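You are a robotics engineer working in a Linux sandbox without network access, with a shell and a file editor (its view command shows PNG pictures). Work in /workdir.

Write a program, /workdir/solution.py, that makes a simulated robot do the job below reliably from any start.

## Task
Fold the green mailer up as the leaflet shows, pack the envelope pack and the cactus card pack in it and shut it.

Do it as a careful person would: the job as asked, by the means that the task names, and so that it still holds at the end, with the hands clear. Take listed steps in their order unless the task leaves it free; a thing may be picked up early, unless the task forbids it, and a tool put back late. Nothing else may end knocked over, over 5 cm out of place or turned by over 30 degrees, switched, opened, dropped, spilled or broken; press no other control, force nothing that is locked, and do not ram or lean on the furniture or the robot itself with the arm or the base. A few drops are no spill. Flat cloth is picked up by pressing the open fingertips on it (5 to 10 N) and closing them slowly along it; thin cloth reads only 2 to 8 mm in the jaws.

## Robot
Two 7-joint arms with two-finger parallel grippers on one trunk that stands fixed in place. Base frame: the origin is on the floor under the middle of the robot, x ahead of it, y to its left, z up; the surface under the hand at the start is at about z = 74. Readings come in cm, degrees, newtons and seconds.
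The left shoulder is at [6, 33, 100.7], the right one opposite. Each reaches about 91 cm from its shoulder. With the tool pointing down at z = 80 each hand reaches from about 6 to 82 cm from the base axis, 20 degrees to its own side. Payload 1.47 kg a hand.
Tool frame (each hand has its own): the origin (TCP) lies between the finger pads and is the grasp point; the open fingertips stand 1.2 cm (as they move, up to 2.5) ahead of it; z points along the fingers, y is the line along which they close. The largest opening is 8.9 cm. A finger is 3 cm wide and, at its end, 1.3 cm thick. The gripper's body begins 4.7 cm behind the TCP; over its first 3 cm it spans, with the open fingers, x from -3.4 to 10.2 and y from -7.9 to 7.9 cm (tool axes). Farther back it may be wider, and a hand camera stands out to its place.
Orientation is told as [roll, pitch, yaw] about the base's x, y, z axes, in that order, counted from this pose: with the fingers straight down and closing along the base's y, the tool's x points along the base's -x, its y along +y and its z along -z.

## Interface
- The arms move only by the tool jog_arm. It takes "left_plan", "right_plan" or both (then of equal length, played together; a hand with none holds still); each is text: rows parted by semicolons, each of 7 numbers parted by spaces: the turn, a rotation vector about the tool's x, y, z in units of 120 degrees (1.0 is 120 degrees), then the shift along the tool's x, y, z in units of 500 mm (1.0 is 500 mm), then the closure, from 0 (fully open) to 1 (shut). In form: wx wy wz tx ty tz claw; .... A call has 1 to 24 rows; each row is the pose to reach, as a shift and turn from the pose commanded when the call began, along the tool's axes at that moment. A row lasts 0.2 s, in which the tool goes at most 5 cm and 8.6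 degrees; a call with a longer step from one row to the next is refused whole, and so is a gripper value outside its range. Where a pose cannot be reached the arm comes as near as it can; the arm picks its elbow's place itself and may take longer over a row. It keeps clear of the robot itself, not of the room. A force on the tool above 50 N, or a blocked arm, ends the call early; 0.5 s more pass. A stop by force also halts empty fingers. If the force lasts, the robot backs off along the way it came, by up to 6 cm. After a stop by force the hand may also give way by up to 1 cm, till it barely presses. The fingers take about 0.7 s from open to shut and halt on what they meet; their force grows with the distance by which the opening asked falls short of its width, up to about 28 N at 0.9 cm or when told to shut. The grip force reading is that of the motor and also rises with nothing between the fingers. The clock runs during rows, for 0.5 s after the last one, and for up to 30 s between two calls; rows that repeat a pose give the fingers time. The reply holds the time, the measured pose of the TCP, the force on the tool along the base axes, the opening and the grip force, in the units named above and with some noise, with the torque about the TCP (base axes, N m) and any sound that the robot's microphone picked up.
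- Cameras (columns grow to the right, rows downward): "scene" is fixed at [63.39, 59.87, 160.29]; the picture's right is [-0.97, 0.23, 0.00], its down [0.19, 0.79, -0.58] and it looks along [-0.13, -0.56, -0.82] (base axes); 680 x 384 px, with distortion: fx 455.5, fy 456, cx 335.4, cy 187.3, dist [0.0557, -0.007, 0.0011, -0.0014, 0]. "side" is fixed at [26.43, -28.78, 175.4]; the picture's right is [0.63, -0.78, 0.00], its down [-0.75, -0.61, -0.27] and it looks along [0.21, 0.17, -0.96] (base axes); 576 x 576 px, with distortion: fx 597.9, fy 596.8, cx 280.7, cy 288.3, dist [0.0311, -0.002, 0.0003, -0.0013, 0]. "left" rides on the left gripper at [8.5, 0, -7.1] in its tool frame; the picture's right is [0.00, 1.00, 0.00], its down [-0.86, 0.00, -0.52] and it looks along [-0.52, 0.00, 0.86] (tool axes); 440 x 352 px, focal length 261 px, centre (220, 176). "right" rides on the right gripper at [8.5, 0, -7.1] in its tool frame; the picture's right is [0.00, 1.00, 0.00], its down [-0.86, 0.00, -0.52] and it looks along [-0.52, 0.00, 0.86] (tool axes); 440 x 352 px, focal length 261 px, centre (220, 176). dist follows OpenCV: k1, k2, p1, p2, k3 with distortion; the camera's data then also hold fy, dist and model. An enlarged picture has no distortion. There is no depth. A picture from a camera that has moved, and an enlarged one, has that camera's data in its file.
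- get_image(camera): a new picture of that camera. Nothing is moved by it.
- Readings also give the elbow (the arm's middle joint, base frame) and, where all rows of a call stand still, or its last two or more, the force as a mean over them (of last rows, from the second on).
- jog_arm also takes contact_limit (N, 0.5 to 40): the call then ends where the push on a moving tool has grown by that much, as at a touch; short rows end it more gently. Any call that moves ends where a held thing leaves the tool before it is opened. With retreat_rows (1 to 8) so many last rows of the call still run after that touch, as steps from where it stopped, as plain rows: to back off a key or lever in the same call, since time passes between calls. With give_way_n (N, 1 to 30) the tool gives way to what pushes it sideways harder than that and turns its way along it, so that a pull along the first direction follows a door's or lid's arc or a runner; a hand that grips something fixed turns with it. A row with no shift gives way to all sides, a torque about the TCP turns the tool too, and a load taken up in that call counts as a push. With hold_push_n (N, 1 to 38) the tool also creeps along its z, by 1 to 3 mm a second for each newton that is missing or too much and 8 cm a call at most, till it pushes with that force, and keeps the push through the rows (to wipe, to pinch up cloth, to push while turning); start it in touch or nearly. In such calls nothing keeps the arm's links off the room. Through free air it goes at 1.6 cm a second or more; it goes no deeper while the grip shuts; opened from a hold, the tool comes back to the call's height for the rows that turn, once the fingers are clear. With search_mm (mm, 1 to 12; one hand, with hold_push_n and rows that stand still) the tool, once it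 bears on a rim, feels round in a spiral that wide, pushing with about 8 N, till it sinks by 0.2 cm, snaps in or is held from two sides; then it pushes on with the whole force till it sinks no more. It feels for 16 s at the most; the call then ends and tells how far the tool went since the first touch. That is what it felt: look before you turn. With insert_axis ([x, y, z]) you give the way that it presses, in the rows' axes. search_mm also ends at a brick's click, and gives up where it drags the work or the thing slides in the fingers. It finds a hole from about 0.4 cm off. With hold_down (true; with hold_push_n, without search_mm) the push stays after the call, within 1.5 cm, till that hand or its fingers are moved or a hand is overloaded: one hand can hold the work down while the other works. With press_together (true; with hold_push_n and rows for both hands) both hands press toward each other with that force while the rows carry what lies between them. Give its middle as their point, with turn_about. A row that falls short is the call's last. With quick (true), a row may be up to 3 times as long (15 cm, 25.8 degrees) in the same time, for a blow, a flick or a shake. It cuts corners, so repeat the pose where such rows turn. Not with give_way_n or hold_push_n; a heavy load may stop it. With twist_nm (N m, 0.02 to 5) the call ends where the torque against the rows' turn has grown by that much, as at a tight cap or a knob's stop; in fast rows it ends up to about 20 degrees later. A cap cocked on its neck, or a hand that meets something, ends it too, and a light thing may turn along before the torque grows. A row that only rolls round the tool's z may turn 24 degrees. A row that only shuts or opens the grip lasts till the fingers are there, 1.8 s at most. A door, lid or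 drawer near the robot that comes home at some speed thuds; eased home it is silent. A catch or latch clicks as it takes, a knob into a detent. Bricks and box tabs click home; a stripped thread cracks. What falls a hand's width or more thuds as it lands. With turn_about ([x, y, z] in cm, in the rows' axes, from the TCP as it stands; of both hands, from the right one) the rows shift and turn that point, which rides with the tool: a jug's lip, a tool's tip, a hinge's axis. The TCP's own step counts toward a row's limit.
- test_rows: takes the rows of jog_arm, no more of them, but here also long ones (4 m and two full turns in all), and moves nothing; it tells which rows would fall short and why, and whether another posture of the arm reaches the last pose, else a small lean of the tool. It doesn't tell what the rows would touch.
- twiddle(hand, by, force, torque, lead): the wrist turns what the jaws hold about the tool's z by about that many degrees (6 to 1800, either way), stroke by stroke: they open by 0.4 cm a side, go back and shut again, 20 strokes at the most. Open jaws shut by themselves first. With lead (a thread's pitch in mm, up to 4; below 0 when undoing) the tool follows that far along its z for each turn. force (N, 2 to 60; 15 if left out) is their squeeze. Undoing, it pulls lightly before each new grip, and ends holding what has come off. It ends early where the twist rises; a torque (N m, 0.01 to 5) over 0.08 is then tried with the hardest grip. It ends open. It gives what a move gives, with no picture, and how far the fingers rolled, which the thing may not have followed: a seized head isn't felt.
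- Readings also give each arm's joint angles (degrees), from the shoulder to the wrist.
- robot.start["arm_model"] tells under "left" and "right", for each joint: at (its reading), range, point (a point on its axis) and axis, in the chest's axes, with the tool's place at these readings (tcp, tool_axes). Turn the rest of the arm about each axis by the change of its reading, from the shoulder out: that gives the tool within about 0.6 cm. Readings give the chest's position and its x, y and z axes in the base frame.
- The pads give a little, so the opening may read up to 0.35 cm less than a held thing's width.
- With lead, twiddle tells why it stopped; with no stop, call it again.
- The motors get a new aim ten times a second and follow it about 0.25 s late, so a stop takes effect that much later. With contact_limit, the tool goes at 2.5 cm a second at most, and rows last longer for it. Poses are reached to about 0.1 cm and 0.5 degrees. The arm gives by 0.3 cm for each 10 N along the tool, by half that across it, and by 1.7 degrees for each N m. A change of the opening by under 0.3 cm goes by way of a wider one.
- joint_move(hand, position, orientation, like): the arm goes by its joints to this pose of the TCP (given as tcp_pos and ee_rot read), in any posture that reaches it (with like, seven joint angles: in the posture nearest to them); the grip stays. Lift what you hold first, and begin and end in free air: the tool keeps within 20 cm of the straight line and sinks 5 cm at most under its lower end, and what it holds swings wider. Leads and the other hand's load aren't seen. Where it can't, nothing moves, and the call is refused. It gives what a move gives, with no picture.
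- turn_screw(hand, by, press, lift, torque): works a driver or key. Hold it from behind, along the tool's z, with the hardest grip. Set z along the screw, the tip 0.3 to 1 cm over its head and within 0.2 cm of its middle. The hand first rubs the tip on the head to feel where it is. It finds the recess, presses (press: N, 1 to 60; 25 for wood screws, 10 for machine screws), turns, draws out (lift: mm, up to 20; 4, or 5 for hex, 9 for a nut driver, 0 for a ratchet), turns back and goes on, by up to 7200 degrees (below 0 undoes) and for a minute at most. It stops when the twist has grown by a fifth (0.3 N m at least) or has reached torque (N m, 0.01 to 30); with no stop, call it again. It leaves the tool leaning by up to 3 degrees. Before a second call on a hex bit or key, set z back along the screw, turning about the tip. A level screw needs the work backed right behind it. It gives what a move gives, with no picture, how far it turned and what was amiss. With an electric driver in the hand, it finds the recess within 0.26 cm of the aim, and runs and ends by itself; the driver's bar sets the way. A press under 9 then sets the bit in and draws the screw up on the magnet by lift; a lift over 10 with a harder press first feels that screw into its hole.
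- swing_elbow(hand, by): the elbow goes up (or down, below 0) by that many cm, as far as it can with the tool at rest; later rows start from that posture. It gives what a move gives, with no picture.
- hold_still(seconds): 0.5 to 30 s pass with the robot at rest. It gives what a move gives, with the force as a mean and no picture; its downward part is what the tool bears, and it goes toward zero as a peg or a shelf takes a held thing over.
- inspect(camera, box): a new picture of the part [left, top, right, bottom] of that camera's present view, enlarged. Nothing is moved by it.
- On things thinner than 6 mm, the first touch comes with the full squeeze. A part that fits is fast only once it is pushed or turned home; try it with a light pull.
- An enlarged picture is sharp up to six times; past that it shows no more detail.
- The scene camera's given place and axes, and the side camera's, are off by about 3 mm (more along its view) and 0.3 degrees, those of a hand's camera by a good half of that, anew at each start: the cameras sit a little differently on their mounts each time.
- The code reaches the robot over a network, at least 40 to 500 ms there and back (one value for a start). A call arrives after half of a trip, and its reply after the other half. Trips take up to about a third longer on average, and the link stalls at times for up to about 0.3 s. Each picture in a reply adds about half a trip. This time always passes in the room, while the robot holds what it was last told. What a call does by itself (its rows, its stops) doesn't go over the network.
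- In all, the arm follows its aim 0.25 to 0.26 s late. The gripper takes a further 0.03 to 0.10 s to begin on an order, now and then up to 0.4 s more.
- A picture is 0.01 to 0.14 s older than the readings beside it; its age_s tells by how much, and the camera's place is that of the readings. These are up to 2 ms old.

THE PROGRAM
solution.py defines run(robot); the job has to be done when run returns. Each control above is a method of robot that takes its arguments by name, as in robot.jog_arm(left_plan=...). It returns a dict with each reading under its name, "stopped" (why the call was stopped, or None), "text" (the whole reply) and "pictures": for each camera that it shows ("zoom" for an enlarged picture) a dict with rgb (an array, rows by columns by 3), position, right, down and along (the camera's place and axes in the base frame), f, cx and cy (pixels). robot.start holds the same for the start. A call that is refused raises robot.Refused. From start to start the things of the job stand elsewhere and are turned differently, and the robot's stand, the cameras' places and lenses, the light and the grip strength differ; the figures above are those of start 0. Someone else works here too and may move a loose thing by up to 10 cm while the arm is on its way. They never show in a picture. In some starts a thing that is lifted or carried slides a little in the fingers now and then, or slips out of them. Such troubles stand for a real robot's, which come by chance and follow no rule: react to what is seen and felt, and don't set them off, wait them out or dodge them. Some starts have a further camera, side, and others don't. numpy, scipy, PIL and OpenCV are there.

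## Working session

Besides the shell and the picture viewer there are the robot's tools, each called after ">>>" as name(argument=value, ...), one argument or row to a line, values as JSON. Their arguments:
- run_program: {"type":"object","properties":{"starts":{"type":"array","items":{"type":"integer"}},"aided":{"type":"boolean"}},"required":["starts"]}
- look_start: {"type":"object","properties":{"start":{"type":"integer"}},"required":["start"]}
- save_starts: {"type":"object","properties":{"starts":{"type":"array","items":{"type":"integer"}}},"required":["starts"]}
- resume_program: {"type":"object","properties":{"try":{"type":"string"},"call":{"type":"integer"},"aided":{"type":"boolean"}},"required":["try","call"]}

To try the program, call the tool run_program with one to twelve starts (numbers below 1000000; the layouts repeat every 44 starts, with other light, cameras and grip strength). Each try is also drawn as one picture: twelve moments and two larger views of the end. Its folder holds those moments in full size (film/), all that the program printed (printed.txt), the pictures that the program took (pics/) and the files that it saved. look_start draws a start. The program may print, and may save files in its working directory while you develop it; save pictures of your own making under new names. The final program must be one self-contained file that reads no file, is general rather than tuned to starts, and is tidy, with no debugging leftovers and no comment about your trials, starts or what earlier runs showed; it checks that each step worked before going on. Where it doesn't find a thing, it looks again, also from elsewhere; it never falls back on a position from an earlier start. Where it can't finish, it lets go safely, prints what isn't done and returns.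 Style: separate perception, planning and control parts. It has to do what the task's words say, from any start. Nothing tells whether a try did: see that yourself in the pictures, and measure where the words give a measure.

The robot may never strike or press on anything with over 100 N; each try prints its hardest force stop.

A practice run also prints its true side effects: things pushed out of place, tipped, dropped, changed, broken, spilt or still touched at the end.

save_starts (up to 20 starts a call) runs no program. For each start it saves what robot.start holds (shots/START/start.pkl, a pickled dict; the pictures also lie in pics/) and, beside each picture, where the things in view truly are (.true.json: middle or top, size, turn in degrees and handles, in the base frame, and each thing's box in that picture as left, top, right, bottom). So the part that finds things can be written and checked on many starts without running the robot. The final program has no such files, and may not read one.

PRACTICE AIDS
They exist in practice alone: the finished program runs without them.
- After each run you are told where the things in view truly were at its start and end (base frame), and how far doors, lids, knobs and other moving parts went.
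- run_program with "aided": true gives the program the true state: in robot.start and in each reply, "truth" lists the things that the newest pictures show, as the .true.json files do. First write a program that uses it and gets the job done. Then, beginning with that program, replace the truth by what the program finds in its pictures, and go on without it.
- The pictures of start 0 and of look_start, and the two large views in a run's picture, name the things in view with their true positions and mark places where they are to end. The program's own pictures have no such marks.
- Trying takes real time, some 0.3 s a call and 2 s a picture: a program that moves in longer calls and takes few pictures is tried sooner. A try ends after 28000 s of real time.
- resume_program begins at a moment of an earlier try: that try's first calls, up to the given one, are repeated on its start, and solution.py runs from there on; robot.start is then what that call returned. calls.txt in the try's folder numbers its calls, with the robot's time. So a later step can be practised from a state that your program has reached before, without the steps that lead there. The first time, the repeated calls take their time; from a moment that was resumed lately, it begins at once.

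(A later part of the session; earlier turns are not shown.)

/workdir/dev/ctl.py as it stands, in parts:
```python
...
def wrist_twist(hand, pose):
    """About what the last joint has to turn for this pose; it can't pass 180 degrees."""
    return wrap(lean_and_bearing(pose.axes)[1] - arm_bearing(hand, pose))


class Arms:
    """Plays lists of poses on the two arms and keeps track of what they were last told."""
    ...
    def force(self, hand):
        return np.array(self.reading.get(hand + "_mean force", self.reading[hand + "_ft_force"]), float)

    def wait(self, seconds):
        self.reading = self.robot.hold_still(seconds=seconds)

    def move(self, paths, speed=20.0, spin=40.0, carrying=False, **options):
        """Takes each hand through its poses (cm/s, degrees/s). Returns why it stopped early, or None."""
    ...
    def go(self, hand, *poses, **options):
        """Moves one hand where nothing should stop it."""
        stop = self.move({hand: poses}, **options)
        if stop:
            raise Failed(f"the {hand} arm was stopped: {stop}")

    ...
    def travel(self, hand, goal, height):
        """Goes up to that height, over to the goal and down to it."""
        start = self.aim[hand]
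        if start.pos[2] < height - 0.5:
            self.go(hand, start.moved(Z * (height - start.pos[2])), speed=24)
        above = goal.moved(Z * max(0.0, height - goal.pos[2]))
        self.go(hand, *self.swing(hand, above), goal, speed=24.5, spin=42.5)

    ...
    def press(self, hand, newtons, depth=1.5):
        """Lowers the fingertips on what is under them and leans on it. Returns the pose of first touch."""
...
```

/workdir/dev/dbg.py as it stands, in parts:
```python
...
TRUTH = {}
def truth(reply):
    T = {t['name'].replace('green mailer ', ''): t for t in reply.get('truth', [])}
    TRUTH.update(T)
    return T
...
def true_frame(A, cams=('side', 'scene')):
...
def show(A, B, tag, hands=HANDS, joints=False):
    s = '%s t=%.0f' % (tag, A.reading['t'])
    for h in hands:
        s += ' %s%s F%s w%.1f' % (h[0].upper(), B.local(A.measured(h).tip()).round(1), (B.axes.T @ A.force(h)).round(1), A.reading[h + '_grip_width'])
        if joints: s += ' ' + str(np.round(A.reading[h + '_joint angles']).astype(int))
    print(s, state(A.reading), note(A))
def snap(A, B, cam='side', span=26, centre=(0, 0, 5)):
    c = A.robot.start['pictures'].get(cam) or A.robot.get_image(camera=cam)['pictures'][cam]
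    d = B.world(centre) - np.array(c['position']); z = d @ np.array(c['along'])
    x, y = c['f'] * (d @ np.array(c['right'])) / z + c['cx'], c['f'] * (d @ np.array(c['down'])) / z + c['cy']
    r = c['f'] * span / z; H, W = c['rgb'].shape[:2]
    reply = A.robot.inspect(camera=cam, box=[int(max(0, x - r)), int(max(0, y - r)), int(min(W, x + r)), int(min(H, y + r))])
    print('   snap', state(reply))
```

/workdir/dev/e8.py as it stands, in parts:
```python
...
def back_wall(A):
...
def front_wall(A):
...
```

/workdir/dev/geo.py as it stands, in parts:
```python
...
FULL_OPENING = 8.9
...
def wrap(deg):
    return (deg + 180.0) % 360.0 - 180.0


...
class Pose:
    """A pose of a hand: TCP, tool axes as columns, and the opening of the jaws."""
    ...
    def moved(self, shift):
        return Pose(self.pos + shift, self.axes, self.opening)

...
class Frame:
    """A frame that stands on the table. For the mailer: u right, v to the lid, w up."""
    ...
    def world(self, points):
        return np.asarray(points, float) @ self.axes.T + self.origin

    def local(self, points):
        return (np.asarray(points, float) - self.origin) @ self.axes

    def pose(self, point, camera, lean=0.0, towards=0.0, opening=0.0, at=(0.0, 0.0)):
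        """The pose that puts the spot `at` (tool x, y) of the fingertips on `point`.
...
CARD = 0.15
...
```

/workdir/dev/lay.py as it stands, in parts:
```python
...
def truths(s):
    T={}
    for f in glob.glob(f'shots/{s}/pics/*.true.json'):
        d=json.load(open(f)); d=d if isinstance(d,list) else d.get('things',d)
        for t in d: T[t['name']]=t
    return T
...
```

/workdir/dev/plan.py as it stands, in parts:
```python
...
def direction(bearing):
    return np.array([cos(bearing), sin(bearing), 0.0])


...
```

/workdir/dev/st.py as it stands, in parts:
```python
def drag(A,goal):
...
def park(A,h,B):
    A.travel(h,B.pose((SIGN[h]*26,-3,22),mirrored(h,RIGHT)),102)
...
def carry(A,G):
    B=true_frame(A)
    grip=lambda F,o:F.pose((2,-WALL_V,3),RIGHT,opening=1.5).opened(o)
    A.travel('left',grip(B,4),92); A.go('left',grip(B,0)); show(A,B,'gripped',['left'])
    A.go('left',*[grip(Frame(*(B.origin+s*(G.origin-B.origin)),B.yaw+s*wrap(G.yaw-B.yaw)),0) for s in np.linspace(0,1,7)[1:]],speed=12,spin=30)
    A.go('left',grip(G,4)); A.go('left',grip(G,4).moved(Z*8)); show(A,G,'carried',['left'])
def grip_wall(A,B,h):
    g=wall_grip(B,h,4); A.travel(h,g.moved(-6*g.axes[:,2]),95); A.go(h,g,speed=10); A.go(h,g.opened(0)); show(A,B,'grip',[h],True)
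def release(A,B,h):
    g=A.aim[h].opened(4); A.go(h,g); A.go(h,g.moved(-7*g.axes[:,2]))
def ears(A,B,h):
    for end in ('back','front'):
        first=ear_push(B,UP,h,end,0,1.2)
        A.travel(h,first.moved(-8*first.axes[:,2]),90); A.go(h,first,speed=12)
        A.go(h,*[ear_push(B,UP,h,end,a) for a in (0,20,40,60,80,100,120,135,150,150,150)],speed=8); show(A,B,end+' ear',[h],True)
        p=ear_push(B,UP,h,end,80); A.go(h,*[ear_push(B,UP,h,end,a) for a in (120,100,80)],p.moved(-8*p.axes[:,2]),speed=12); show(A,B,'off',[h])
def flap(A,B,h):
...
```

```bash
cd /workdir; cat dev/plan.py dev/dbg.py dev/st.py
```

```text
# ---------------------------------------------------------------- planning

RIGHT, BACK, LEFT, FRONT = 0.0, 90.0, 180.0, 270.0
OVERFOLD = 141.0


def direction(bearing):
    return np.array([cos(bearing), sin(bearing), 0.0])


def wall_push(box, bearing, along, out, up, lean):
    """A shut finger that comes from the side `bearing`, with its leading edge `out` from the middle."""
    point = out * direction(bearing) + along * direction(bearing + 90) + up * Z
    return box.pose(point, bearing, lean, bearing, at=(-1.5, 0))


def wall_arc(box, bearing, along, angles, radius=4.7):
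    """The finger's way on the outside of the front or back wall as that turns through the angles."""
    return [wall_push(box, bearing, along, WALL_V + radius * cos(a) + CARD / 2 * sin(a),
                      CARD / 2 + radius * sin(a) - CARD / 2 * cos(a), np.interp(a, (30, 70, 115), (25, 42, 24)))
            for a in angles]


def under_the_lid(box, along):
    """From beside the overhanging tuck flap, up under the lid and in to the back wall."""
    return [wall_push(box, BACK, along, *spot) for spot in (
        (32.0, 4.0, 55), (32.0, -2.3, 55), (26.2, -2.3, 55), (26.0, 1.5, 58), (24.0, 8.0, 65), (20.0, 10.5, 68),
        (15.9, 9.8, 66), (12.3, 7.8, 58), (9.8, 5.9, 48))]


SIGN = {"left": -1, "right": 1}
FINGER = np.array([(x, y * half, -back) for x in (-1.5, 1.5) for y in (-1, 1)
                   for half, back in ((0.65, 0.0), (1.25, 0.9), (1.25, 2.5))])


def mirrored(side, bearing):
    """Bearings are given for the mailer's right side."""
    return bearing if side == "right" else 180 - bearing


def against(box, angles, panel, spot, camera, lean, towards, gap=0.0):
    """A shut finger whose flank lies on the outer face of a panel, at that spot of the flat blank."""
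    turn, shift = folded(angles)[panel]
    outward = -turn[:, 2]
    axes = box.axes.T @ box.pose((0, 0, 0), camera, lean, towards).axes
    standoff = -(FINGER @ axes.T @ outward).min() + CARD / 2 + gap
    return box.pose(turn[:, :2] @ spot + shift + standoff * outward, camera, lean, towards)


def ear_push(box, angles, side, end, angle, gap=0.0):
    name = f"{side} {end} ear"
    if end == "front":
        spot, camera, lean, towards = (EAR_U + 3.4, -8.8), -30.0, 10.0, 10.0
    else:
        spot = (EAR_U + np.interp(angle, (0, 90), (4.2, 3.2)), 8.7)
        camera = towards = np.interp(angle, (0, 60, 150), (0, -25, -58))
        lean = np.interp(angle, (0, 60, 150), (44, 42, 30))
    return against(box, {**angles, name: angle}, name, (SIGN[side] * spot[0], spot[1]),
                   mirrored(side, camera), lean, mirrored(side, towards), gap)


def wall_grip(box, side, opening=0.0):
    """The jaws across the front wall, near that side's end of it."""
    outward = mirrored(side, RIGHT)
    return box.pose((SIGN[side] * 4.3, -WALL_V, 3.0), outward, 26, outward, 1.5).opened(opening)


def rocked(box, pose, side, angle):
    """A pose carried along as the box is rocked about the foot of that side."""
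    foot, turn = box.world((SIGN[side] * SIDE_U, 0, 0)), rot(box.axes[:, 1], SIGN[side] * angle)
    return Pose(foot + turn @ (pose.pos - foot), turn @ pose.axes, pose.opening)


def flap_pose(box, side, out, up, lean, opening, finger):
    """The jaws across a side flap; the place is that of the tip of the "inner" or the "outer" finger."""
    sign = SIGN[side]
    upright = box.pose((0, 0, 0), BACK, 6, FRONT).axes
    axes = rot(box.axes[:, 1], sign * lean) @ upright
    edge = sign * (opening / 2 if finger == "outer" else -opening / 2 - 0.65)
    return Pose(box.world((sign * out, -2.6, up)) - axes @ (0, edge, tip_ahead(opening)), axes, opening)


def flap_lift(box, side):
    return [flap_pose(box, side, *spot, "inner") for spot in (
        (24.0, 1.9, 35, 0), (19.4, 1.9, 35, 0), (18.2, 4.5, 42, 0), (16.0, 6.8, 50, 1.5), (13.0, 8.0, 55, 4.0))]


def flap_roll(box, side):
    return [flap_pose(box, side, *spot, "outer") for spot in (
        (12.3, 3.8, 58, 4.6), (9.35, 3.8, 58, 4.6), (9.3, 4.2, 30, 4.0), (9.3, 3.6, 10, 3.6), (9.3, 2.6, 0, 2.4),
        (9.3, 2.4, 0, 1.2))]


np.set_printoptions(precision=2, suppress=True, linewidth=200)
TRUTH = {}
def truth(reply):
    T = {t['name'].replace('green mailer ', ''): t for t in reply.get('truth', [])}
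    TRUTH.update(T)
    return T
def short(n): return ''.join(w[0] for w in n.split()) if ' ' in n else n
def state(reply):
    T = truth(reply); m = T.get('green mailer', {})
    return '%s %s %s ' % (m.get('centre'), m.get('yaw'), m.get('tilt')) + ' '.join('%s=%.0f' % (short(n), t['now']) for n, t in T.items() if abs(t.get('now', 0)) > .9)
def true_frame(A, cams=('side', 'scene')):
    for cam in cams:
        try: T = truth(A.robot.get_image(camera=cam))
        except A.robot.Refused: continue
        if 'green mailer' in T: break
    m = T['green mailer']; yaw = m['yaw']
    for n, off in (('back wall', 0), ('front wall', 180), ('left outer wall', -90), ('right outer wall', 90)):
        if n in T and min(abs(T[n]['axis'][0]), abs(T[n]['axis'][1])) < .5:
            yaw = wrap(math.degrees(math.atan2(T[n]['axis'][1], T[n]['axis'][0])) + off); break
    return Frame(m['centre'][0], m['centre'][1], 74.0, yaw)
def note(A):
    return ' | '.join(l[:140] for l in A.reading['text'].split('\n') if not l.startswith(('t:', 'left_', 'right_', 'chest')) and 'joints allow' not in l and 'stops so far' not in l and l.strip())
def show(A, B, tag, hands=HANDS, joints=False):
    s = '%s t=%.0f' % (tag, A.reading['t'])
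    for h in hands:
        s += ' %s%s F%s w%.1f' % (h[0].upper(), B.local(A.measured(h).tip()).round(1), (B.axes.T @ A.force(h)).round(1), A.reading[h + '_grip_width'])
        if joints: s += ' ' + str(np.round(A.reading[h + '_joint angles']).astype(int))
    print(s, state(A.reading), note(A))
def snap(A, B, cam='side', span=26, centre=(0, 0, 5)):
    c = A.robot.start['pictures'].get(cam) or A.robot.get_image(camera=cam)['pictures'][cam]
    d = B.world(centre) - np.array(c['position']); z = d @ np.array(c['along'])
    x, y = c['f'] * (d @ np.array(c['right'])) / z + c['cx'], c['f'] * (d @ np.array(c['down'])) / z + c['cy']
    r = c['f'] * span / z; H, W = c['rgb'].shape[:2]
    reply = A.robot.inspect(camera=cam, box=[int(max(0, x - r)), int(max(0, y - r)), int(min(W, x + r)), int(min(H, y + r))])
    print('   snap', state(reply))
def drag(A,goal):
    for k in range(6):
        B=true_frame(A); turn=wrap(goal.yaw-B.yaw); print('drag',B.origin,B.yaw)
        if abs(turn)<5 and np.linalg.norm(B.origin-goal.origin)<.8: return B
        at=(0,17.5,CARD) if abs(turn)>25 else (0,9,CARD)
        share=min(1,50/max(abs(turn),1))
        mid=Frame(*(B.origin+share*(goal.origin-B.origin)),B.yaw+share*turn)
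        cam=min((90,270),key=lambda c:abs(wrist_twist('left',B.pose(at,c+turn*share*.7))))
        p=B.pose(at,cam,opening=FULL_OPENING)
        A.travel('left',p.moved(Z*.6),80); A.press('left',10); dz=A.aim['left'].pos[2]-p.pos[2]
        path=[]
        for s in np.linspace(0,1,7)[1:]:
            G=Frame(*(B.origin+s*share*(goal.origin-B.origin)),B.yaw+s*share*turn)
            path.append(Pose(p.pos+1.15*(G.pose(at,cam,opening=FULL_OPENING).pos-p.pos)+Z*dz,rot(Z,1.4*s*share*turn)@p.axes,FULL_OPENING))
        print(A.move({'left':path},speed=5,spin=25,hold_push_n=10))
        A.go('left',A.aim['left'].moved(Z*3))
    return true_frame(A)

def back_wall(A):
    B=true_frame(A)
    path=under_the_lid(B,2)
    A.travel('left',path[0],92)
    hold=B.pose((-2,-4.9,CARD),FRONT,32,FRONT,6.0,at=(1.5,0))
    A.travel('right',hold.moved(Z*.8),90); A.press('right',16); show(A,B,'hold',joints=True)
    for p in path[1:]:
        A.go('left',p,speed=10); show(A,B,'lid',['left'])
    for a in ((70,80,90),(100,110,120),(130,136,141,141,141)):
        A.go('left',*wall_arc(B,BACK,2,a),speed=6); show(A,B,'arc%d'%a[-1])
    A.wait(20)
    A.go('left',*wall_arc(B,BACK,2,(130,110,90,75)),wall_push(B,BACK,2,13,5,42),speed=10); show(A,B,'back')
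    A.go('right',A.aim['right'].moved(Z*3),A.aim['right'].moved(B.axes@(0,-12,10)))
    A.go('left',wall_push(B,BACK,2,22,10,42))

UP = {'back': 81, 'front': 90}
def park(A,h,B):
    A.travel(h,B.pose((SIGN[h]*26,-3,22),mirrored(h,RIGHT)),102)
def front_wall(A):
    B=true_frame(A)
    hold=B.pose((9.5,1.4,CARD),FRONT,6,FRONT,FULL_OPENING)
    A.travel('left',hold.moved(Z*.8),103); A.press('left',22); show(A,B,'hold',joints=True)
    u=3
    A.travel('right',wall_push(B,FRONT,-u,13.0,.8,0),88)
    for k in range(2):
        A.go('right',wall_push(B,FRONT,-u,12.8+.5*k,.6,0),speed=8)
        t=A.press('right',0); z=B.local(t.tip())[2]; show(A,B,'down',['right'])
        print(A.move({'right':[wall_push(B,FRONT,-u,11.55-.15*k,z,0)]*3},speed=2.5,hold_push_n=2)); show(A,B,'slid')
        r=5.65-.15*k
        A.go('right',*[wall_push(B,FRONT,-u,WALL_V+r*cos(a),z+r*sin(a),0) for a in range(5,46,5)],speed=4); show(A,B,'arc')
        A.go('right',wall_push(B,FRONT,-u,13.5,4,0),speed=8); show(A,B,'off',['right'])
    u=-6
    A.go('right',wall_push(B,FRONT,u,14,2.5,25),wall_push(B,FRONT,u,13,1.6,25),wall_push(B,FRONT,u,10.4,1.6,25),speed=6); show(A,B,'under',['right'])
    for a in ((30,45,60),(70,80,90,100,110,120),(130,136,141,141,141)):
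        A.go('right',*wall_arc(B,FRONT,u,a),speed=6); show(A,B,'arc%d'%a[-1],['right'])
    A.wait(20); show(A,B,'held')
    A.go('right',*wall_arc(B,FRONT,u,(130,110,90,75)),wall_push(B,FRONT,u,13,5,42),speed=10); show(A,B,'back',['right'])
    A.go('left',A.aim['left'].moved(Z*12))
    A.travel('right',Frame(35,-30,74,0).pose((0,0,22),270),96)
def carry(A,G):
    B=true_frame(A)
    grip=lambda F,o:F.pose((2,-WALL_V,3),RIGHT,opening=1.5).opened(o)
    A.travel('left',grip(B,4),92); A.go('left',grip(B,0)); show(A,B,'gripped',['left'])
    A.go('left',*[grip(Frame(*(B.origin+s*(G.origin-B.origin)),B.yaw+s*wrap(G.yaw-B.yaw)),0) for s in np.linspace(0,1,7)[1:]],speed=12,spin=30)
    A.go('left',grip(G,4)); A.go('left',grip(G,4).moved(Z*8)); show(A,G,'carried',['left'])
def grip_wall(A,B,h):
    g=wall_grip(B,h,4); A.travel(h,g.moved(-6*g.axes[:,2]),95); A.go(h,g,speed=10); A.go(h,g.opened(0)); show(A,B,'grip',[h],True)
def release(A,B,h):
    g=A.aim[h].opened(4); A.go(h,g); A.go(h,g.moved(-7*g.axes[:,2]))
def ears(A,B,h):
    for end in ('back','front'):
        first=ear_push(B,UP,h,end,0,1.2)
        A.travel(h,first.moved(-8*first.axes[:,2]),90); A.go(h,first,speed=12)
        A.go(h,*[ear_push(B,UP,h,end,a) for a in (0,20,40,60,80,100,120,135,150,150,150)],speed=8); show(A,B,end+' ear',[h],True)
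        p=ear_push(B,UP,h,end,80); A.go(h,*[ear_push(B,UP,h,end,a) for a in (120,100,80)],p.moved(-8*p.axes[:,2]),speed=12); show(A,B,'off',[h])
def flap(A,B,h):
    o=other(h); g=A.aim[o]; lift=flap_lift(B,h)
    A.travel(h,lift[0].moved(Z*5),92); A.go(h,lift[0],speed=8)
    A.go(o,rocked(B,g,o,11),speed=5,spin=15); show(A,B,'rocked')
    A.go(h,lift[1],speed=8); show(A,B,'under',[h])
    A.move({h:[lift[2]],o:[g]},speed=5,spin=15); show(A,B,'down')
    for p in lift[3:]+flap_roll(B,h):
        A.go(h,p,speed=6,spin=30); show(A,B,'flap',[h])
    snap(A,B,span=16)
    A.go(h,flap_pose(B,h,9.05,2.4,0,0.5,'outer').opened(0)); A.wait(.5); show(A,B,'pinch')
    A.go(h,A.aim[h].opened(3)); A.go(h,A.aim[h].moved(Z*8)); show(A,B,'off',[h])
    snap(A,B,span=16)
```

```bash
cd /workdir; cat dev/e8.py dev/e9.py; cat dev/vis.py dev/lay.py; cat mk.sh zs.py
```

```text
def stroke(A,goal,force,speed,at,gain=1.0,tgain=1.0):
    B=true_frame(A); turn=wrap(goal.yaw-B.yaw)
    cam=min((90,270),key=lambda c:abs(wrist_twist('left',B.pose(at,c+turn*.5))))
    p=B.pose(at,cam,opening=FULL_OPENING)
    A.travel('left',p.moved(Z*.6),78); A.press('left',force); dz=A.aim['left'].pos[2]-p.pos[2]; f0=A.force('left')
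    path=[]; n=max(1,int(abs(turn)/10))
    for s in np.arange(1,n+1)/n:
        G=Frame(*(B.origin+s*(goal.origin-B.origin)),B.yaw+s*turn)
        path.append(Pose(p.pos+gain*(G.pose(at,cam,opening=FULL_OPENING).pos-p.pos)+Z*dz,rot(Z,tgain*s*turn)@p.axes,FULL_OPENING))
    t=A.reading['t']; r=A.move({'left':path},speed=speed,spin=speed*5,hold_push_n=force); f=A.force('left'); t=A.reading['t']-t
    A.go('left',A.aim['left'].moved(Z*2)); C=true_frame(A)
    print('F',force,'v',speed,'want',(goal.world(at)-B.world(at))[:2],round(turn),'got',(C.world(at)-B.world(at))[:2],round(wrap(C.yaw-B.yaw)),f0,f,'t %.1f'%t,r)
def chain_push(B,along,hinge,angle,radius,lean):
    return wall_push(B,BACK,along,hinge+radius*cos(angle),radius*sin(angle),lean)
def back_wall(A):
    B=true_frame(A); u=2
    path=[wall_push(B,BACK,u,*s) for s in ((32,4,55),(32,-2.3,55),(26.2,-2.3,55),(26,1.5,58),(24,9,68),(20.5,10.2,72))]
    A.travel('left',path[0],92)
    hold=lambda v:B.pose((-2,v,CARD),FRONT,32,FRONT,6.0,at=(1.5,0))
    A.travel('right',hold(-8).moved(Z*.8),90); A.press('right',14); show(A,B,'hold',['right'])
    A.go('left',*path[1:4],speed=10)
    for p in path[4:]:
        A.go('left',p,speed=10); show(A,B,'lid',['left'])
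    tip=lambda a:chain_push(B,u,-WALL_V,a,np.interp(a,(21,70),(28.2,27.8)),np.interp(a,(21,45,70),(72,72,58)))
    for a in ((28,35,42),(49,56),(63,70)):
        A.go('left',*map(tip,a),speed=12); show(A,B,'tip',['left'])
    A.go('left',*map(tip,(60,50,40,30)),wall_push(B,BACK,u,19.4,8.6,64),speed=16); show(A,B,'down',['left'])
    A.go('right',hold(-8).moved(Z*2),hold(-4.2).moved(Z*1.2),speed=8); show(A,B,'free',['right'])
    A.press('right',15); show(A,B,'hold',['right'])
    up=lambda a:chain_push(B,u,WALL_V,a,np.interp(a,(32,100),(16,16.6)),np.interp(a,(32,60,100),(64,64,50)))
    for a in ((40,50),(60,70),(80,90,100)):
        A.go('left',*map(up,a),speed=10); show(A,B,'up',['left'])
    A.go('left',*map(up,(85,70,55,45)),speed=14); show(A,B,'down',['left'])
    for s in ((13.6,7.8,58),(10.6,5.4,48)):
        A.go('left',wall_push(B,BACK,u,*s),speed=10); show(A,B,'in',['left'])
    for a in ((60,70,80,90),(100,110,120),(130,136,141,141,141)):
        A.go('left',*wall_arc(B,BACK,u,a),speed=6); show(A,B,'arc%d'%a[-1],['left'])
    A.wait(20)
    A.go('left',*wall_arc(B,BACK,u,(130,110,90,75)),wall_push(B,BACK,u,13,5,42),speed=10); show(A,B,'back',['left'])
    A.go('right',A.aim['right'].moved(Z*3),A.aim['right'].moved(B.axes@(0,-12,10)))
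    A.go('left',wall_push(B,BACK,u,22,10,42))
def front_wall(A):
    B=true_frame(A)
    hold=B.pose((9.5,1.4,CARD),FRONT,6,FRONT,FULL_OPENING)
    A.travel('left',hold.moved(Z*.8),103); A.press('left',18); show(A,B,'hold',['left'],joints=True)
    u=-6
    A.travel('right',wall_push(B,FRONT,u,14,1.6,25),86)
    A.go('right',wall_push(B,FRONT,u,10.4,1.6,25),speed=6); show(A,B,'under',['right'])
    for a in ((30,45,60),(70,80,90,100,110,120),(130,136,141,141,141)):
        A.go('right',*wall_arc(B,FRONT,u,a),speed=6); show(A,B,'arc%d'%a[-1],['right'])
    A.wait(20); show(A,B,'held')
    A.go('right',*wall_arc(B,FRONT,u,(130,110,90,75)),wall_push(B,FRONT,u,13,5,42),speed=10); show(A,B,'back',['right'])
    A.go('left',A.aim['left'].moved(Z*12))
    A.travel('right',Frame(35,-30,74,0).pose((0,0,22),270),96)
def run(robot):
    A=Arms(robot); truth(robot.start); B=true_frame(A)
    e,L=(30,39) if abs(B.yaw)<10 else (25,39)
    A.travel('right',Frame(35,-30,74,0).pose((0,0,25),270),100)
    at=(0,9,CARD)
    stroke(A,Frame(45,13,74,4),3,5,at)
    stroke(A,Frame(40,15.3,74,4),3,10,at)
    stroke(A,Frame(40,15.3,74,-25),3,5,at)
    stroke(A,Frame(40,15.3,74,0),2,5,at)
    stroke(A,Frame(40,15.3,74,0),5,8,at)
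    B=true_frame(A); print(B.origin,B.yaw)
    back_wall(A)
    front_wall(A)
    carry(A,Frame(42,10,74,-90))
    B=true_frame(A); park(A,'left',B)
    grip_wall(A,B,'right'); B=true_frame(A); ears(A,B,'left'); release(A,B,'right'); park(A,'right',B)
    B=true_frame(A); grip_wall(A,B,'left'); B=true_frame(A); ears(A,B,'right'); snap(A,B,span=16)
    flap(A,B,'right')

CORNER={-134:(78.2,15.6,0,4),-119:(76,18,0,3),-122:(71.6,12.6,-9,2),-110:(69.2,13.8,-1,1.5),4:(68,5.5,2,1.5)}
def run(robot):
    A=Arms(robot); truth(robot.start); B0=Frame(*TRUTH['green mailer']['centre'][:2],74,TRUTH['green mailer']['yaw'])
    c=CORNER[min(CORNER,key=lambda k:abs(k-B0.yaw))]; C=Frame(*c[:2],74,c[2])
    A.travel('right',Frame(35,-30,74,0).pose((0,0,25),0),100)
    B=true_frame(A)
    at=(0,9,CARD); d=np.array([-8,0,0.])
    cam=min((90,270),key=lambda c:abs(wrist_twist('left',B.pose(at,c))))
    p=B.pose(at,cam,opening=FULL_OPENING)
    A.travel('left',p.moved(Z*.7),85); A.press('left',14); p=A.aim['left']
    r=A.move({'left':[Pose(p.pos+d,p.axes,FULL_OPENING)]},speed=4,hold_push_n=14)
    A.go('left',A.aim['left'].moved(Z*2))
    B=true_frame(A); C=Frame(*B.world(B0.local(C.origin))[:2],74,C.yaw+wrap(B.yaw-B0.yaw)); print(C.origin,C.yaw)
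    P=np.array([0,-c[3],0]); H=P+21*direction(163)+CARD*Z; print(B.local(C.world(H)))
    p=C.pose(H,163,opening=FULL_OPENING)
    if abs(wrist_twist('left',p))>165: p=C.pose(H,-17,opening=FULL_OPENING)
    push=lambda s:C.pose(P+(0.9+s,0,2.0),40,45,230)
    A.travel('left',p.moved(Z*.7),78)
    A.travel('right',push(-2.5),90)
    A.press('left',20)
    print(A.move({'left':[A.aim['left']]*12},hold_push_n=32,hold_down=True))
    show(A,C,'ready',joints=True)
    snap(A,C,'scene',7,(0,0,0))
    def lf():
        T=truth(robot.get_image(camera='scene')); truth(robot.get_image(camera='right')); l=TRUTH.pop('mailer leaflet',{}); return l.get('centre'),l.get('yaw')
    print(lf())
    for s in (0,1,2.2):
        r=A.move({'right':[push(s)]*3},speed=3); show(A,C,'push %s %s'%(s,r))
    for t in (3,10,20,30):
        A.wait(t); show(A,C,'wait')
    print(lf()); A.go('right',push(-3)); snap(A,C,'scene',7,(0,0,0))
    far=lambda s:C.pose((0.9+s,-28,2.0),20,45,200)
    A.go('right',far(-3)); print(lf())
    for s in (-1,0,1,2,4,6,8):
        r=A.move({'right':[far(s)]*4},speed=3); show(A,C,'far %s %s'%(s,r)); print(A.reading['left_torque'])
    print(lf()); A.go('right',far(-2)); snap(A,C,'scene',7,(0,0,0))
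import json, numpy as np, cv2
def load(png):
    c=json.load(open(png[:-4]+'.json')); c['rgb']=cv2.imread(png)[:,:,::-1].copy()
    for k in ('position','right','down','along'): c[k]=np.array(c[k],float)
    return c
def project(c,P):
    d=np.asarray(P,float)-c['position']
    z=d@c['along']; x=d@c['right']/z; y=d@c['down']/z
    if 'dist' in c:
        k1,k2,p1,p2,k3=c['dist']; r=x*x+y*y; s=1+k1*r+k2*r*r+k3*r**3
        x,y=x*s+2*p1*x*y+p2*(r+2*x*x), y*s+p1*(r+2*y*y)+2*p2*x*y
    return np.stack([c['f']*x+c['cx'],c.get('fy',c['f'])*y+c['cy']],-1)
def ortho(c,o,ex,ey,xr,yr,s):
    xs=np.arange(xr[0],xr[1],1/s); ys=np.arange(yr[1],yr[0],-1/s)
    P=np.asarray(o)+xs[None,:,None]*np.asarray(ex)+ys[:,None,None]*np.asarray(ey)
    uv=project(c,P).astype(np.float32)-0.5
    return cv2.remap(c['rgb'],uv[...,0],uv[...,1],cv2.INTER_CUBIC)
def grid(im,xr,yr,s,step=1,lab=2):
    im=im.copy(); o=im.copy()
    for x in np.arange(np.ceil(xr[0]),xr[1],step):
        cv2.line(o,(int(round((x-xr[0])*s)),0),(int(round((x-xr[0])*s)),im.shape[0]),(255,255,0),1)
    for y in np.arange(np.ceil(yr[0]),yr[1],step):
        cv2.line(o,(0,int(round((yr[1]-y)*s))),(im.shape[1],int(round((yr[1]-y)*s))),(255,255,0),1)
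    im=cv2.addWeighted(im,.8,o,.2,0)
    for x in np.arange(np.ceil(xr[0]),xr[1],step):
        if x%lab==0: cv2.putText(im,'%d'%x,(int((x-xr[0])*s)-6,12),0,.4,(255,255,255))
    for y in np.arange(np.ceil(yr[0]),yr[1],step):
        if y%lab==0: cv2.putText(im,'%d'%y,(0,int((yr[1]-y)*s)+4),0,.4,(255,255,255))
    return im
def gam(im,g=.6): return (255*(im/255.)**g).astype(np.uint8)
def save(f,im): cv2.imwrite(f,im[:,:,::-1])
exec(open('dev/geo.py').read()); exec(open('dev/vis.py').read())
import glob,os,sys
def truths(s):
    T={}
    for f in glob.glob(f'shots/{s}/pics/*.true.json'):
        d=json.load(open(f)); d=d if isinstance(d,list) else d.get('things',d)
        for t in d: T[t['name']]=t
    return T
def top(s,xr=(20,105),yr=(-30,60),k=5,cam='scene'):
    f=f'shots/{s}/pics/000_{cam}.png'
    if not os.path.exists(f): f=f'shots/{s}/pics/000_scene.png'
    im=gam(ortho(load(f),(0,0,74),(1,0,0),(0,1,0),xr,yr,k),.7).copy(); m=truths(s)['green mailer']
    B=Frame(*m['centre'],m['yaw'])
    for n,p in outlines({}).items():
        q=B.world(p); cv2.polylines(im,[np.int32(np.c_[(q[:,0]-xr[0])*k,(yr[1]-q[:,1])*k]*8)],True,(255,255,0),1,cv2.LINE_AA,3)
    cv2.putText(im,str(s),(5,20),0,.7,(255,0,0),2); return im
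#!/bin/bash
# ./mk.sh a b c  -> solution.py from dev/a.py dev/b.py ...
cd /workdir; for f in "$@"; do cat dev/$f.py; done > solution.py; python3 -c "import ast;ast.parse(open('solution.py').read())"
import glob,sys
from PIL import Image
fs=[f for d in sys.argv[2:] for f in sorted(glob.glob(f'runs/{d}*/pics/*zoom*.png'))]
n=int(sys.argv[1]); w=min(520,1300//n)
im=Image.new('RGB',(w*n,w*((len(fs)+n-1)//n)))
for i,f in enumerate(fs):
    a=Image.open(f); k=w/max(a.size); im.paste(a.resize((int(a.width*k),int(a.height*k)),Image.LANCZOS).point(lambda v:255*(v/255)**.7),(w*(i%n),w*(i//n)))
im.save('v/a.png')
```

View /workdir/start0/pics/000_side.png

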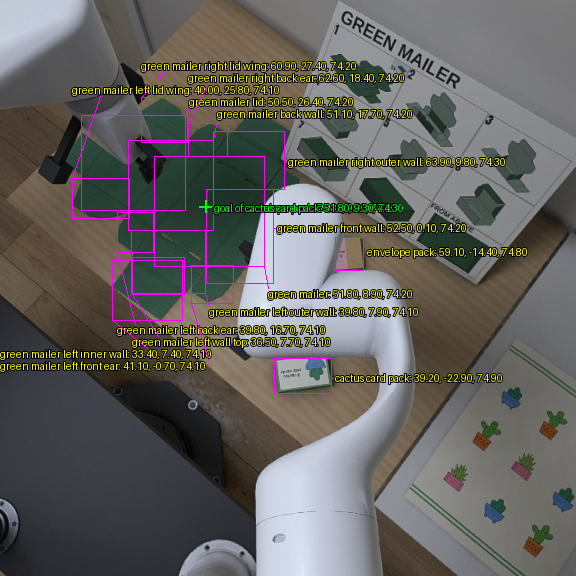

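View /workdir/start0/pics/000_scene.png

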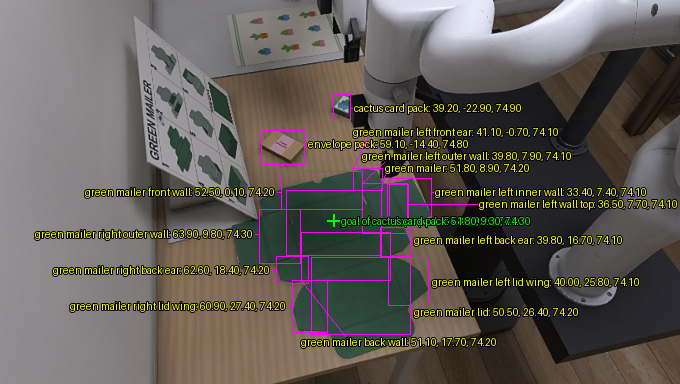

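```bash
cd /workdir; python3 - <<'E'
exec(open('dev/lay.py').read())
for s in range(20):
    T=truths(s); m=T['green mailer']; l=T.get('mailer leaflet',{})
    print(s,m['centre'],m['yaw'],'| leaflet',l.get('centre'),l.get('yaw'),'|',[ (T[n]['centre'],T[n]['yaw']) for n in ('envelope pack','cactus card pack') if n in T], os.path.exists(f'shots/{s}/pics/000_side.png'))
E
cat runs/024_start16/printed.txt | cut -c1-220
```

```text
0 [51.8, 8.9, 74.2] 4.0 | leaflet None None | [([59.1, -14.4, 74.8], 133.0), ([39.2, -22.9, 74.9], 137.0)] True
1 [53.9, 11.4, 74.2] -116.0 | leaflet None None | [([64.4, -21.3, 74.8], 106.0), ([43.5, -22.8, 74.9], -164.0)] True
2 [43.6, 23.2, 74.1] -62.0 | leaflet None None | [([56.8, -2.8, 74.8], -124.0), ([42.1, -8.2, 74.9], -73.0)] True
3 [60.2, 31.1, 74.2] -116.0 | leaflet [82.3, -6.9, 87.3] -98.0 | [([47.6, -1.7, 74.8], 79.0), ([57.2, -13.8, 74.9], -152.0)] True
4 [52.6, 8.0, 74.2] -119.0 | leaflet [73.4, -16.8, 87.3] -91.0 | [([54.9, -24.9, 74.8], -127.0), ([33.4, -19.6, 74.9], 130.0)] True
5 [58.9, 26.1, 74.2] -134.0 | leaflet None None | [([62.0, -6.3, 74.8], -111.0), ([48.4, -17.4, 74.9], -145.0)] True
6 [47.8, 14.5, 74.1] -88.0 | leaflet None None | [([54.3, -16.0, 74.8], -169.0), ([60.9, -26.8, 74.9], 49.0)] True
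7 [63.8, 27.3, 74.1] 164.0 | leaflet None None | [([60.3, -19.0, 74.8], 129.0), ([45.8, -23.1, 74.9], -59.0)] True
8 [62.2, 20.2, 74.1] -79.0 | leaflet None None | [([70.1, -18.9, 74.8], -143.0), ([57.6, -24.2, 74.9], -114.0)] True
9 [50.6, 24.8, 74.1] -61.0 | leaflet None None | [([47.2, -15.6, 74.8], 44.0), ([60.2, -2.8, 74.9], 18.0)] True
10 [43.7, 13.9, 74.1] -79.0 | leaflet [73.9, -19.0, 87.3] -90.0 | [([49.0, -15.3, 74.8], -35.0), ([37.1, -19.8, 74.9], -63.0)] True
11 [59.4, 13.9, 74.2] -117.0 | leaflet None None | [([50.2, -14.4, 74.8], 69.0), ([64.6, -23.8, 74.9], -85.0)] True
12 [57.0, 29.0, 74.2] -119.0 | leaflet None None | [([63.5, -4.6, 74.8], -167.0), ([60.5, -16.9, 74.9], 134.0)] True
13 [57.1, 23.3, 74.1] -80.0 | leaflet None None | [([64.9, -12.1, 74.8], -168.0), ([51.4, -7.0, 74.9], -39.0)] True
14 [49.9, 33.8, 74.2] -6.0 | leaflet [77.0, 8.9, 87.3] -88.0 | [([57.4, 2.7, 74.8], -12.0), ([41.2, -7.0, 74.9], -114.0)] True
15 [57.0, 4.7, 74.1] -74.0 | leaflet None None | [([61.6, -25.7, 74.8], 67.0), ([49.9, -28.3, 74.9], 142.0)] True
16 [52.5, 29.4, 74.2] -122.0 | leaflet [77.4, -8.0, 87.3] -99.0 | [([53.9, -5.7, 74.8], 61.0), ([47.0, -18.1, 74.9], -33.0)] True
17 [53.9, 11.3, 74.2] -73.0 | leaflet [77.9, -17.1, 87.3] -93.0 | [([55.9, -30.8, 74.8], 70.0), ([41.7, -18.3, 74.9], -73.0)] True
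18 [46.6, 29.8, 74.2] -110.0 | leaflet [77.6, -6.7, 87.3] -91.0 | [([51.1, -17.1, 74.8], -24.0), ([47.8, -4.7, 74.9], -96.0)] True
19 [41.2, 26.7, 74.1] -107.0 | leaflet None None | [([49.5, -3.7, 74.8], -171.0), ([49.2, -16.5, 74.9], -76.0)] True
[66.34 14.17 74.  ] -3.053495310490945
[8.16 5.   0.15]
None
ready t=35 L[-20.1   4.1   0.1] F[-10.7   3.3  31.3] w9.0 [ 59  21 -38 136  28  29 -22] R[-1.8 -1.8  2.1] F[ 0.  -0.  -0.1] w0.0 [ 22  51  19 100   5 -14 -15] [46.2, 29.2, 74.1] -118.0 0 lid=1 
   snap [46.2, 29.2, 74.1] -118.0 0 lid=1
([74.4, -5.6, 87.3], -92.0)
push 0 None t=38 L[-19.4   3.8   0.1] F[-1.  -1.4 29. ] w9.1 R[-0.1 -1.4  2.2] F[-11.2  -0.5   3.8] w0.0 [46.7, 29.2, 74.1] -117.0 0 lid=1 
push 1 None t=39 L[-19.    3.8   0. ] F[ 3.  -1.  31.3] w9.2 R[ 0.6 -1.1  2.3] F[-16.9  -1.    4.8] w0.0 [47.0, 29.2, 74.1] -116.0 0  
push 2.2 None t=41 L[-18.8   3.8  -0.2] F[ 8.3 -0.7 30.8] w9.2 R[ 1.2 -0.8  2.3] F[-23.3  -0.1   7.6] w0.0 [47.3, 29.2, 74.1] -115.0 0  
wait t=44 L[-18.9   3.7  -0.2] F[ 5.7 -1.3 32. ] w9.2 R[ 1.6 -0.8  2.4] F[-20.9   1.4   6.9] w0.0 [47.5, 29.3, 74.1] -115.0 0  
wait t=55 L[-19.    3.6  -0.4] F[ 3.8 -2.1 31.9] w9.2 R[ 1.7 -0.8  2.5] F[-16.4   2.4   6.1] w0.0 [47.9, 29.3, 74.1] -116.0 0  
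wait t=76 L[-19.1   3.8  -0.8] F[ 3.1 -2.  31.6] w9.2 R[ 2.2 -1.2  2.7] F[-11.7   2.4   5.6] w0.0 [48.4, 29.3, 74.1] -117.0 0  
wait t=106 L[-19.2   3.8  -1.6] F[ 4.8 -1.6 21.2] w9.2 R[ 2.5 -1.4  2.5] F[-8.8  1.2  5.4] w0.0 [48.8, 29.2, 74.3] -117.0 1 row=1 rbe=1 tf=2 rfe=1 
([78.6, -4.7, 87.3], -88.0)
   snap [48.8, 29.2, 74.2] -117.0 1 rbe=1 rfe=1
([78.6, -4.7, 87.3], -88.0)
far -1 None t=114 L[-19.5   3.8  -1.8] F[ 3.8 -0.9 14. ] w9.2 R[ -0.2 -27.9   2.2] F[-0.   0.2 -0. ] w0.0 [48.8, 29.2, 74.2] -117.0 1 rbe=1 rfe=1 low=-1 
[0.01, 0.1, -0.05]
far 0 None t=115 L[-19.5   3.8  -1.8] F[ 3.4 -1.  14. ] w9.2 R[  0.9 -27.8   2. ] F[0.1 0.1 0.2] w0.0 [48.8, 29.2, 74.2] -117.0 1 rbe=1 rfe=1 low=-1 
[0.02, 0.09, -0.02]
far 1 None t=117 L[-19.5   4.   -1.8] F[ 3.2 -1.  13.8] w9.2 R[  1.9 -27.9   2.2] F[0. 0. 0.] w0.0 [48.8, 29.2, 74.2] -118.0 1 rbe=1 rfe=1 low=-1 
[0.02, 0.1, -0.06]
far 2 None t=119 L[-19.5   4.   -1.8] F[ 3.1 -0.8 14.3] w9.2 R[  2.7 -27.9   2.2] F[-0.   0.1 -0.2] w0.0 [48.8, 29.3, 74.2] -118.0 1 rbe=1 rfe=1 
[0.13, -0.01, 0.11]
far 4 None t=121 L[-19.6   3.9  -1.9] F[ 2.3 -0.5 14.8] w9.2 R[  4.9 -27.8   2.2] F[-0.3  0.4  0.2] w0.0 [48.8, 29.3, 74.2] -118.0 1 rbe=1 rfe=1 
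[-0.05, 0.16, -0.04]
far 6 None t=123 L[-19.6   3.9  -1.9] F[ 1.3 -0.9 14. ] w9.2 R[  6.7 -27.7   2.2] F[-3.1  1.4  2.4] w0.0 [48.6, 29.3, 74.3] -117.0 1 row=1 rbe=1 rfe=1 
[0.2, -0.02, 0.15]
far 8 None t=125 L[-19.5   3.8  -1.9] F[ 1.3 -1.5 13.6] w9.2 R[  8.8 -27.9   2.2] F[-3.3  1.3  2.4] w0.0 [48.4, 29.2, 74.3] -115.0 1 row=2 rbe=2 rfe=2 rlw=1 
[0.22, -0.03, 0.07]
([81.0, -2.7, 87.3], -80.0)
   snap [48.4, 29.2, 74.2] -115.0 1 rbe=1 rfe=1 rlw=1
```

```bash
cd /workdir; sed -n '1,/^def run/p' dev/e8.py | sed '$d' | sed '1,/^def chain_push/{/^def chain_push/!d}' > dev/walls.py
cat > dev/e10.py <<'E'

CORNER={-134:(78.2,15.6,0,4),-119:(76,18,0,3),-122:(71.6,12.6,-9,2),-110:(69.2,13.8,-1,1.5),4:(68,5.5,2,1.5)}
def jam(A):
    robot=A.robot; B0=Frame(*TRUTH['green mailer']['centre'][:2],74,TRUTH['green mailer']['yaw'])
    c=CORNER[min(CORNER,key=lambda k:abs(k-B0.yaw))]; C=Frame(*c[:2],74,c[2])
    A.travel('right',Frame(35,-30,74,0).pose((0,0,25),0),100)
    B=true_frame(A)
    at=(0,9,CARD); d=np.array([-10,0,0.])
    cam=min((90,270),key=lambda c:abs(wrist_twist('left',B.pose(at,c))))
    p=B.pose(at,cam,opening=FULL_OPENING)
    A.travel('left',p.moved(Z*.7),85); A.press('left',14); p=A.aim['left']
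    r=A.move({'left':[Pose(p.pos+d,p.axes,FULL_OPENING)]},speed=4,hold_push_n=14)
    A.go('left',A.aim['left'].moved(Z*3))
    B=true_frame(A); C=Frame(*B.world(B0.local(C.origin))[:2],74,C.yaw+wrap(B.yaw-B0.yaw)); print(C.origin,C.yaw)
    P=np.array([0,-c[3],0]); Hw=B.world((3,2,CARD)); b=math.degrees(math.atan2(*(C.world(P)-Hw)[1::-1]))-C.yaw; print('pull',b)
    p=C.pose(C.local(Hw),b+180)
    if abs(wrist_twist('left',p))>160: p=C.pose(C.local(Hw),b+90)
    push=lambda s:C.pose(P+(0.9,0,1.5)+s*direction(b),40,45,230)
    A.travel('left',p.moved(Z*.7),78)
    A.travel('right',push(-2.5),90)
    A.press('left',20)
    print(A.move({'left':[A.aim['left']]*12},hold_push_n=35,hold_down=True))
    show(A,C,'ready',joints=True)
    snap(A,C,'scene',7,(0,0,0))
    s=0; A.move({'right':[push(s)]*3},speed=3); t0=A.reading['t']
    for k in range(30):
        f=-(C.axes.T@A.force('right'))@direction(b)
        if k>3 and f<6: print('FREE'); break
        s+=np.clip((25-f)*.09,-.5,1.0)
        r=A.move({'right':[push(s)]*3},speed=3)
        if r: print(r); break
        A.wait(1 if k<3 else 10)
        if k%3==0: show(A,C,'%.1f'%s)
        if s>9: break
    show(A,C,'end %.1f'%s)
    A.go('right',push(s-5)); snap(A,C,'scene',7,s*.5*direction(b))
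def chain(A):
    A.travel('right',Frame(35,-30,74,0).pose((0,0,25),270),100)
    B=drag(A,Frame(39.5,15.3,74,0))
    back_wall(A); snap(A,B,'scene')
    front_wall(A); snap(A,B,'scene')
    carry(A,Frame(41,5,74,-90))
    B=true_frame(A); park(A,'left',B)
    grip_wall(A,B,'right'); B=true_frame(A); ears(A,B,'left'); release(A,B,'right'); park(A,'right',B)
    B=true_frame(A); grip_wall(A,B,'left'); B=true_frame(A); ears(A,B,'right'); snap(A,B,span=16)
    flap(A,B,'right')
def run(robot):
    A=Arms(robot); truth(robot.start)
    (jam if TRUTH['green mailer']['centre'][2]>74.15 else chain)(A)
E
./mk.sh geo ctl plan dbg st walls e10; head -5 dev/walls.py
```

```text
def chain_push(B,along,hinge,angle,radius,lean):
    return wall_push(B,BACK,along,hinge+radius*cos(angle),radius*sin(angle),lean)
def back_wall(A):
    B=true_frame(A); u=2
    path=[wall_push(B,BACK,u,*s) for s in ((32,4,55),(32,-2.3,55),(26.2,-2.3,55),(26,1.5,58),(24,9,68),(20.5,10.2,72))]
```

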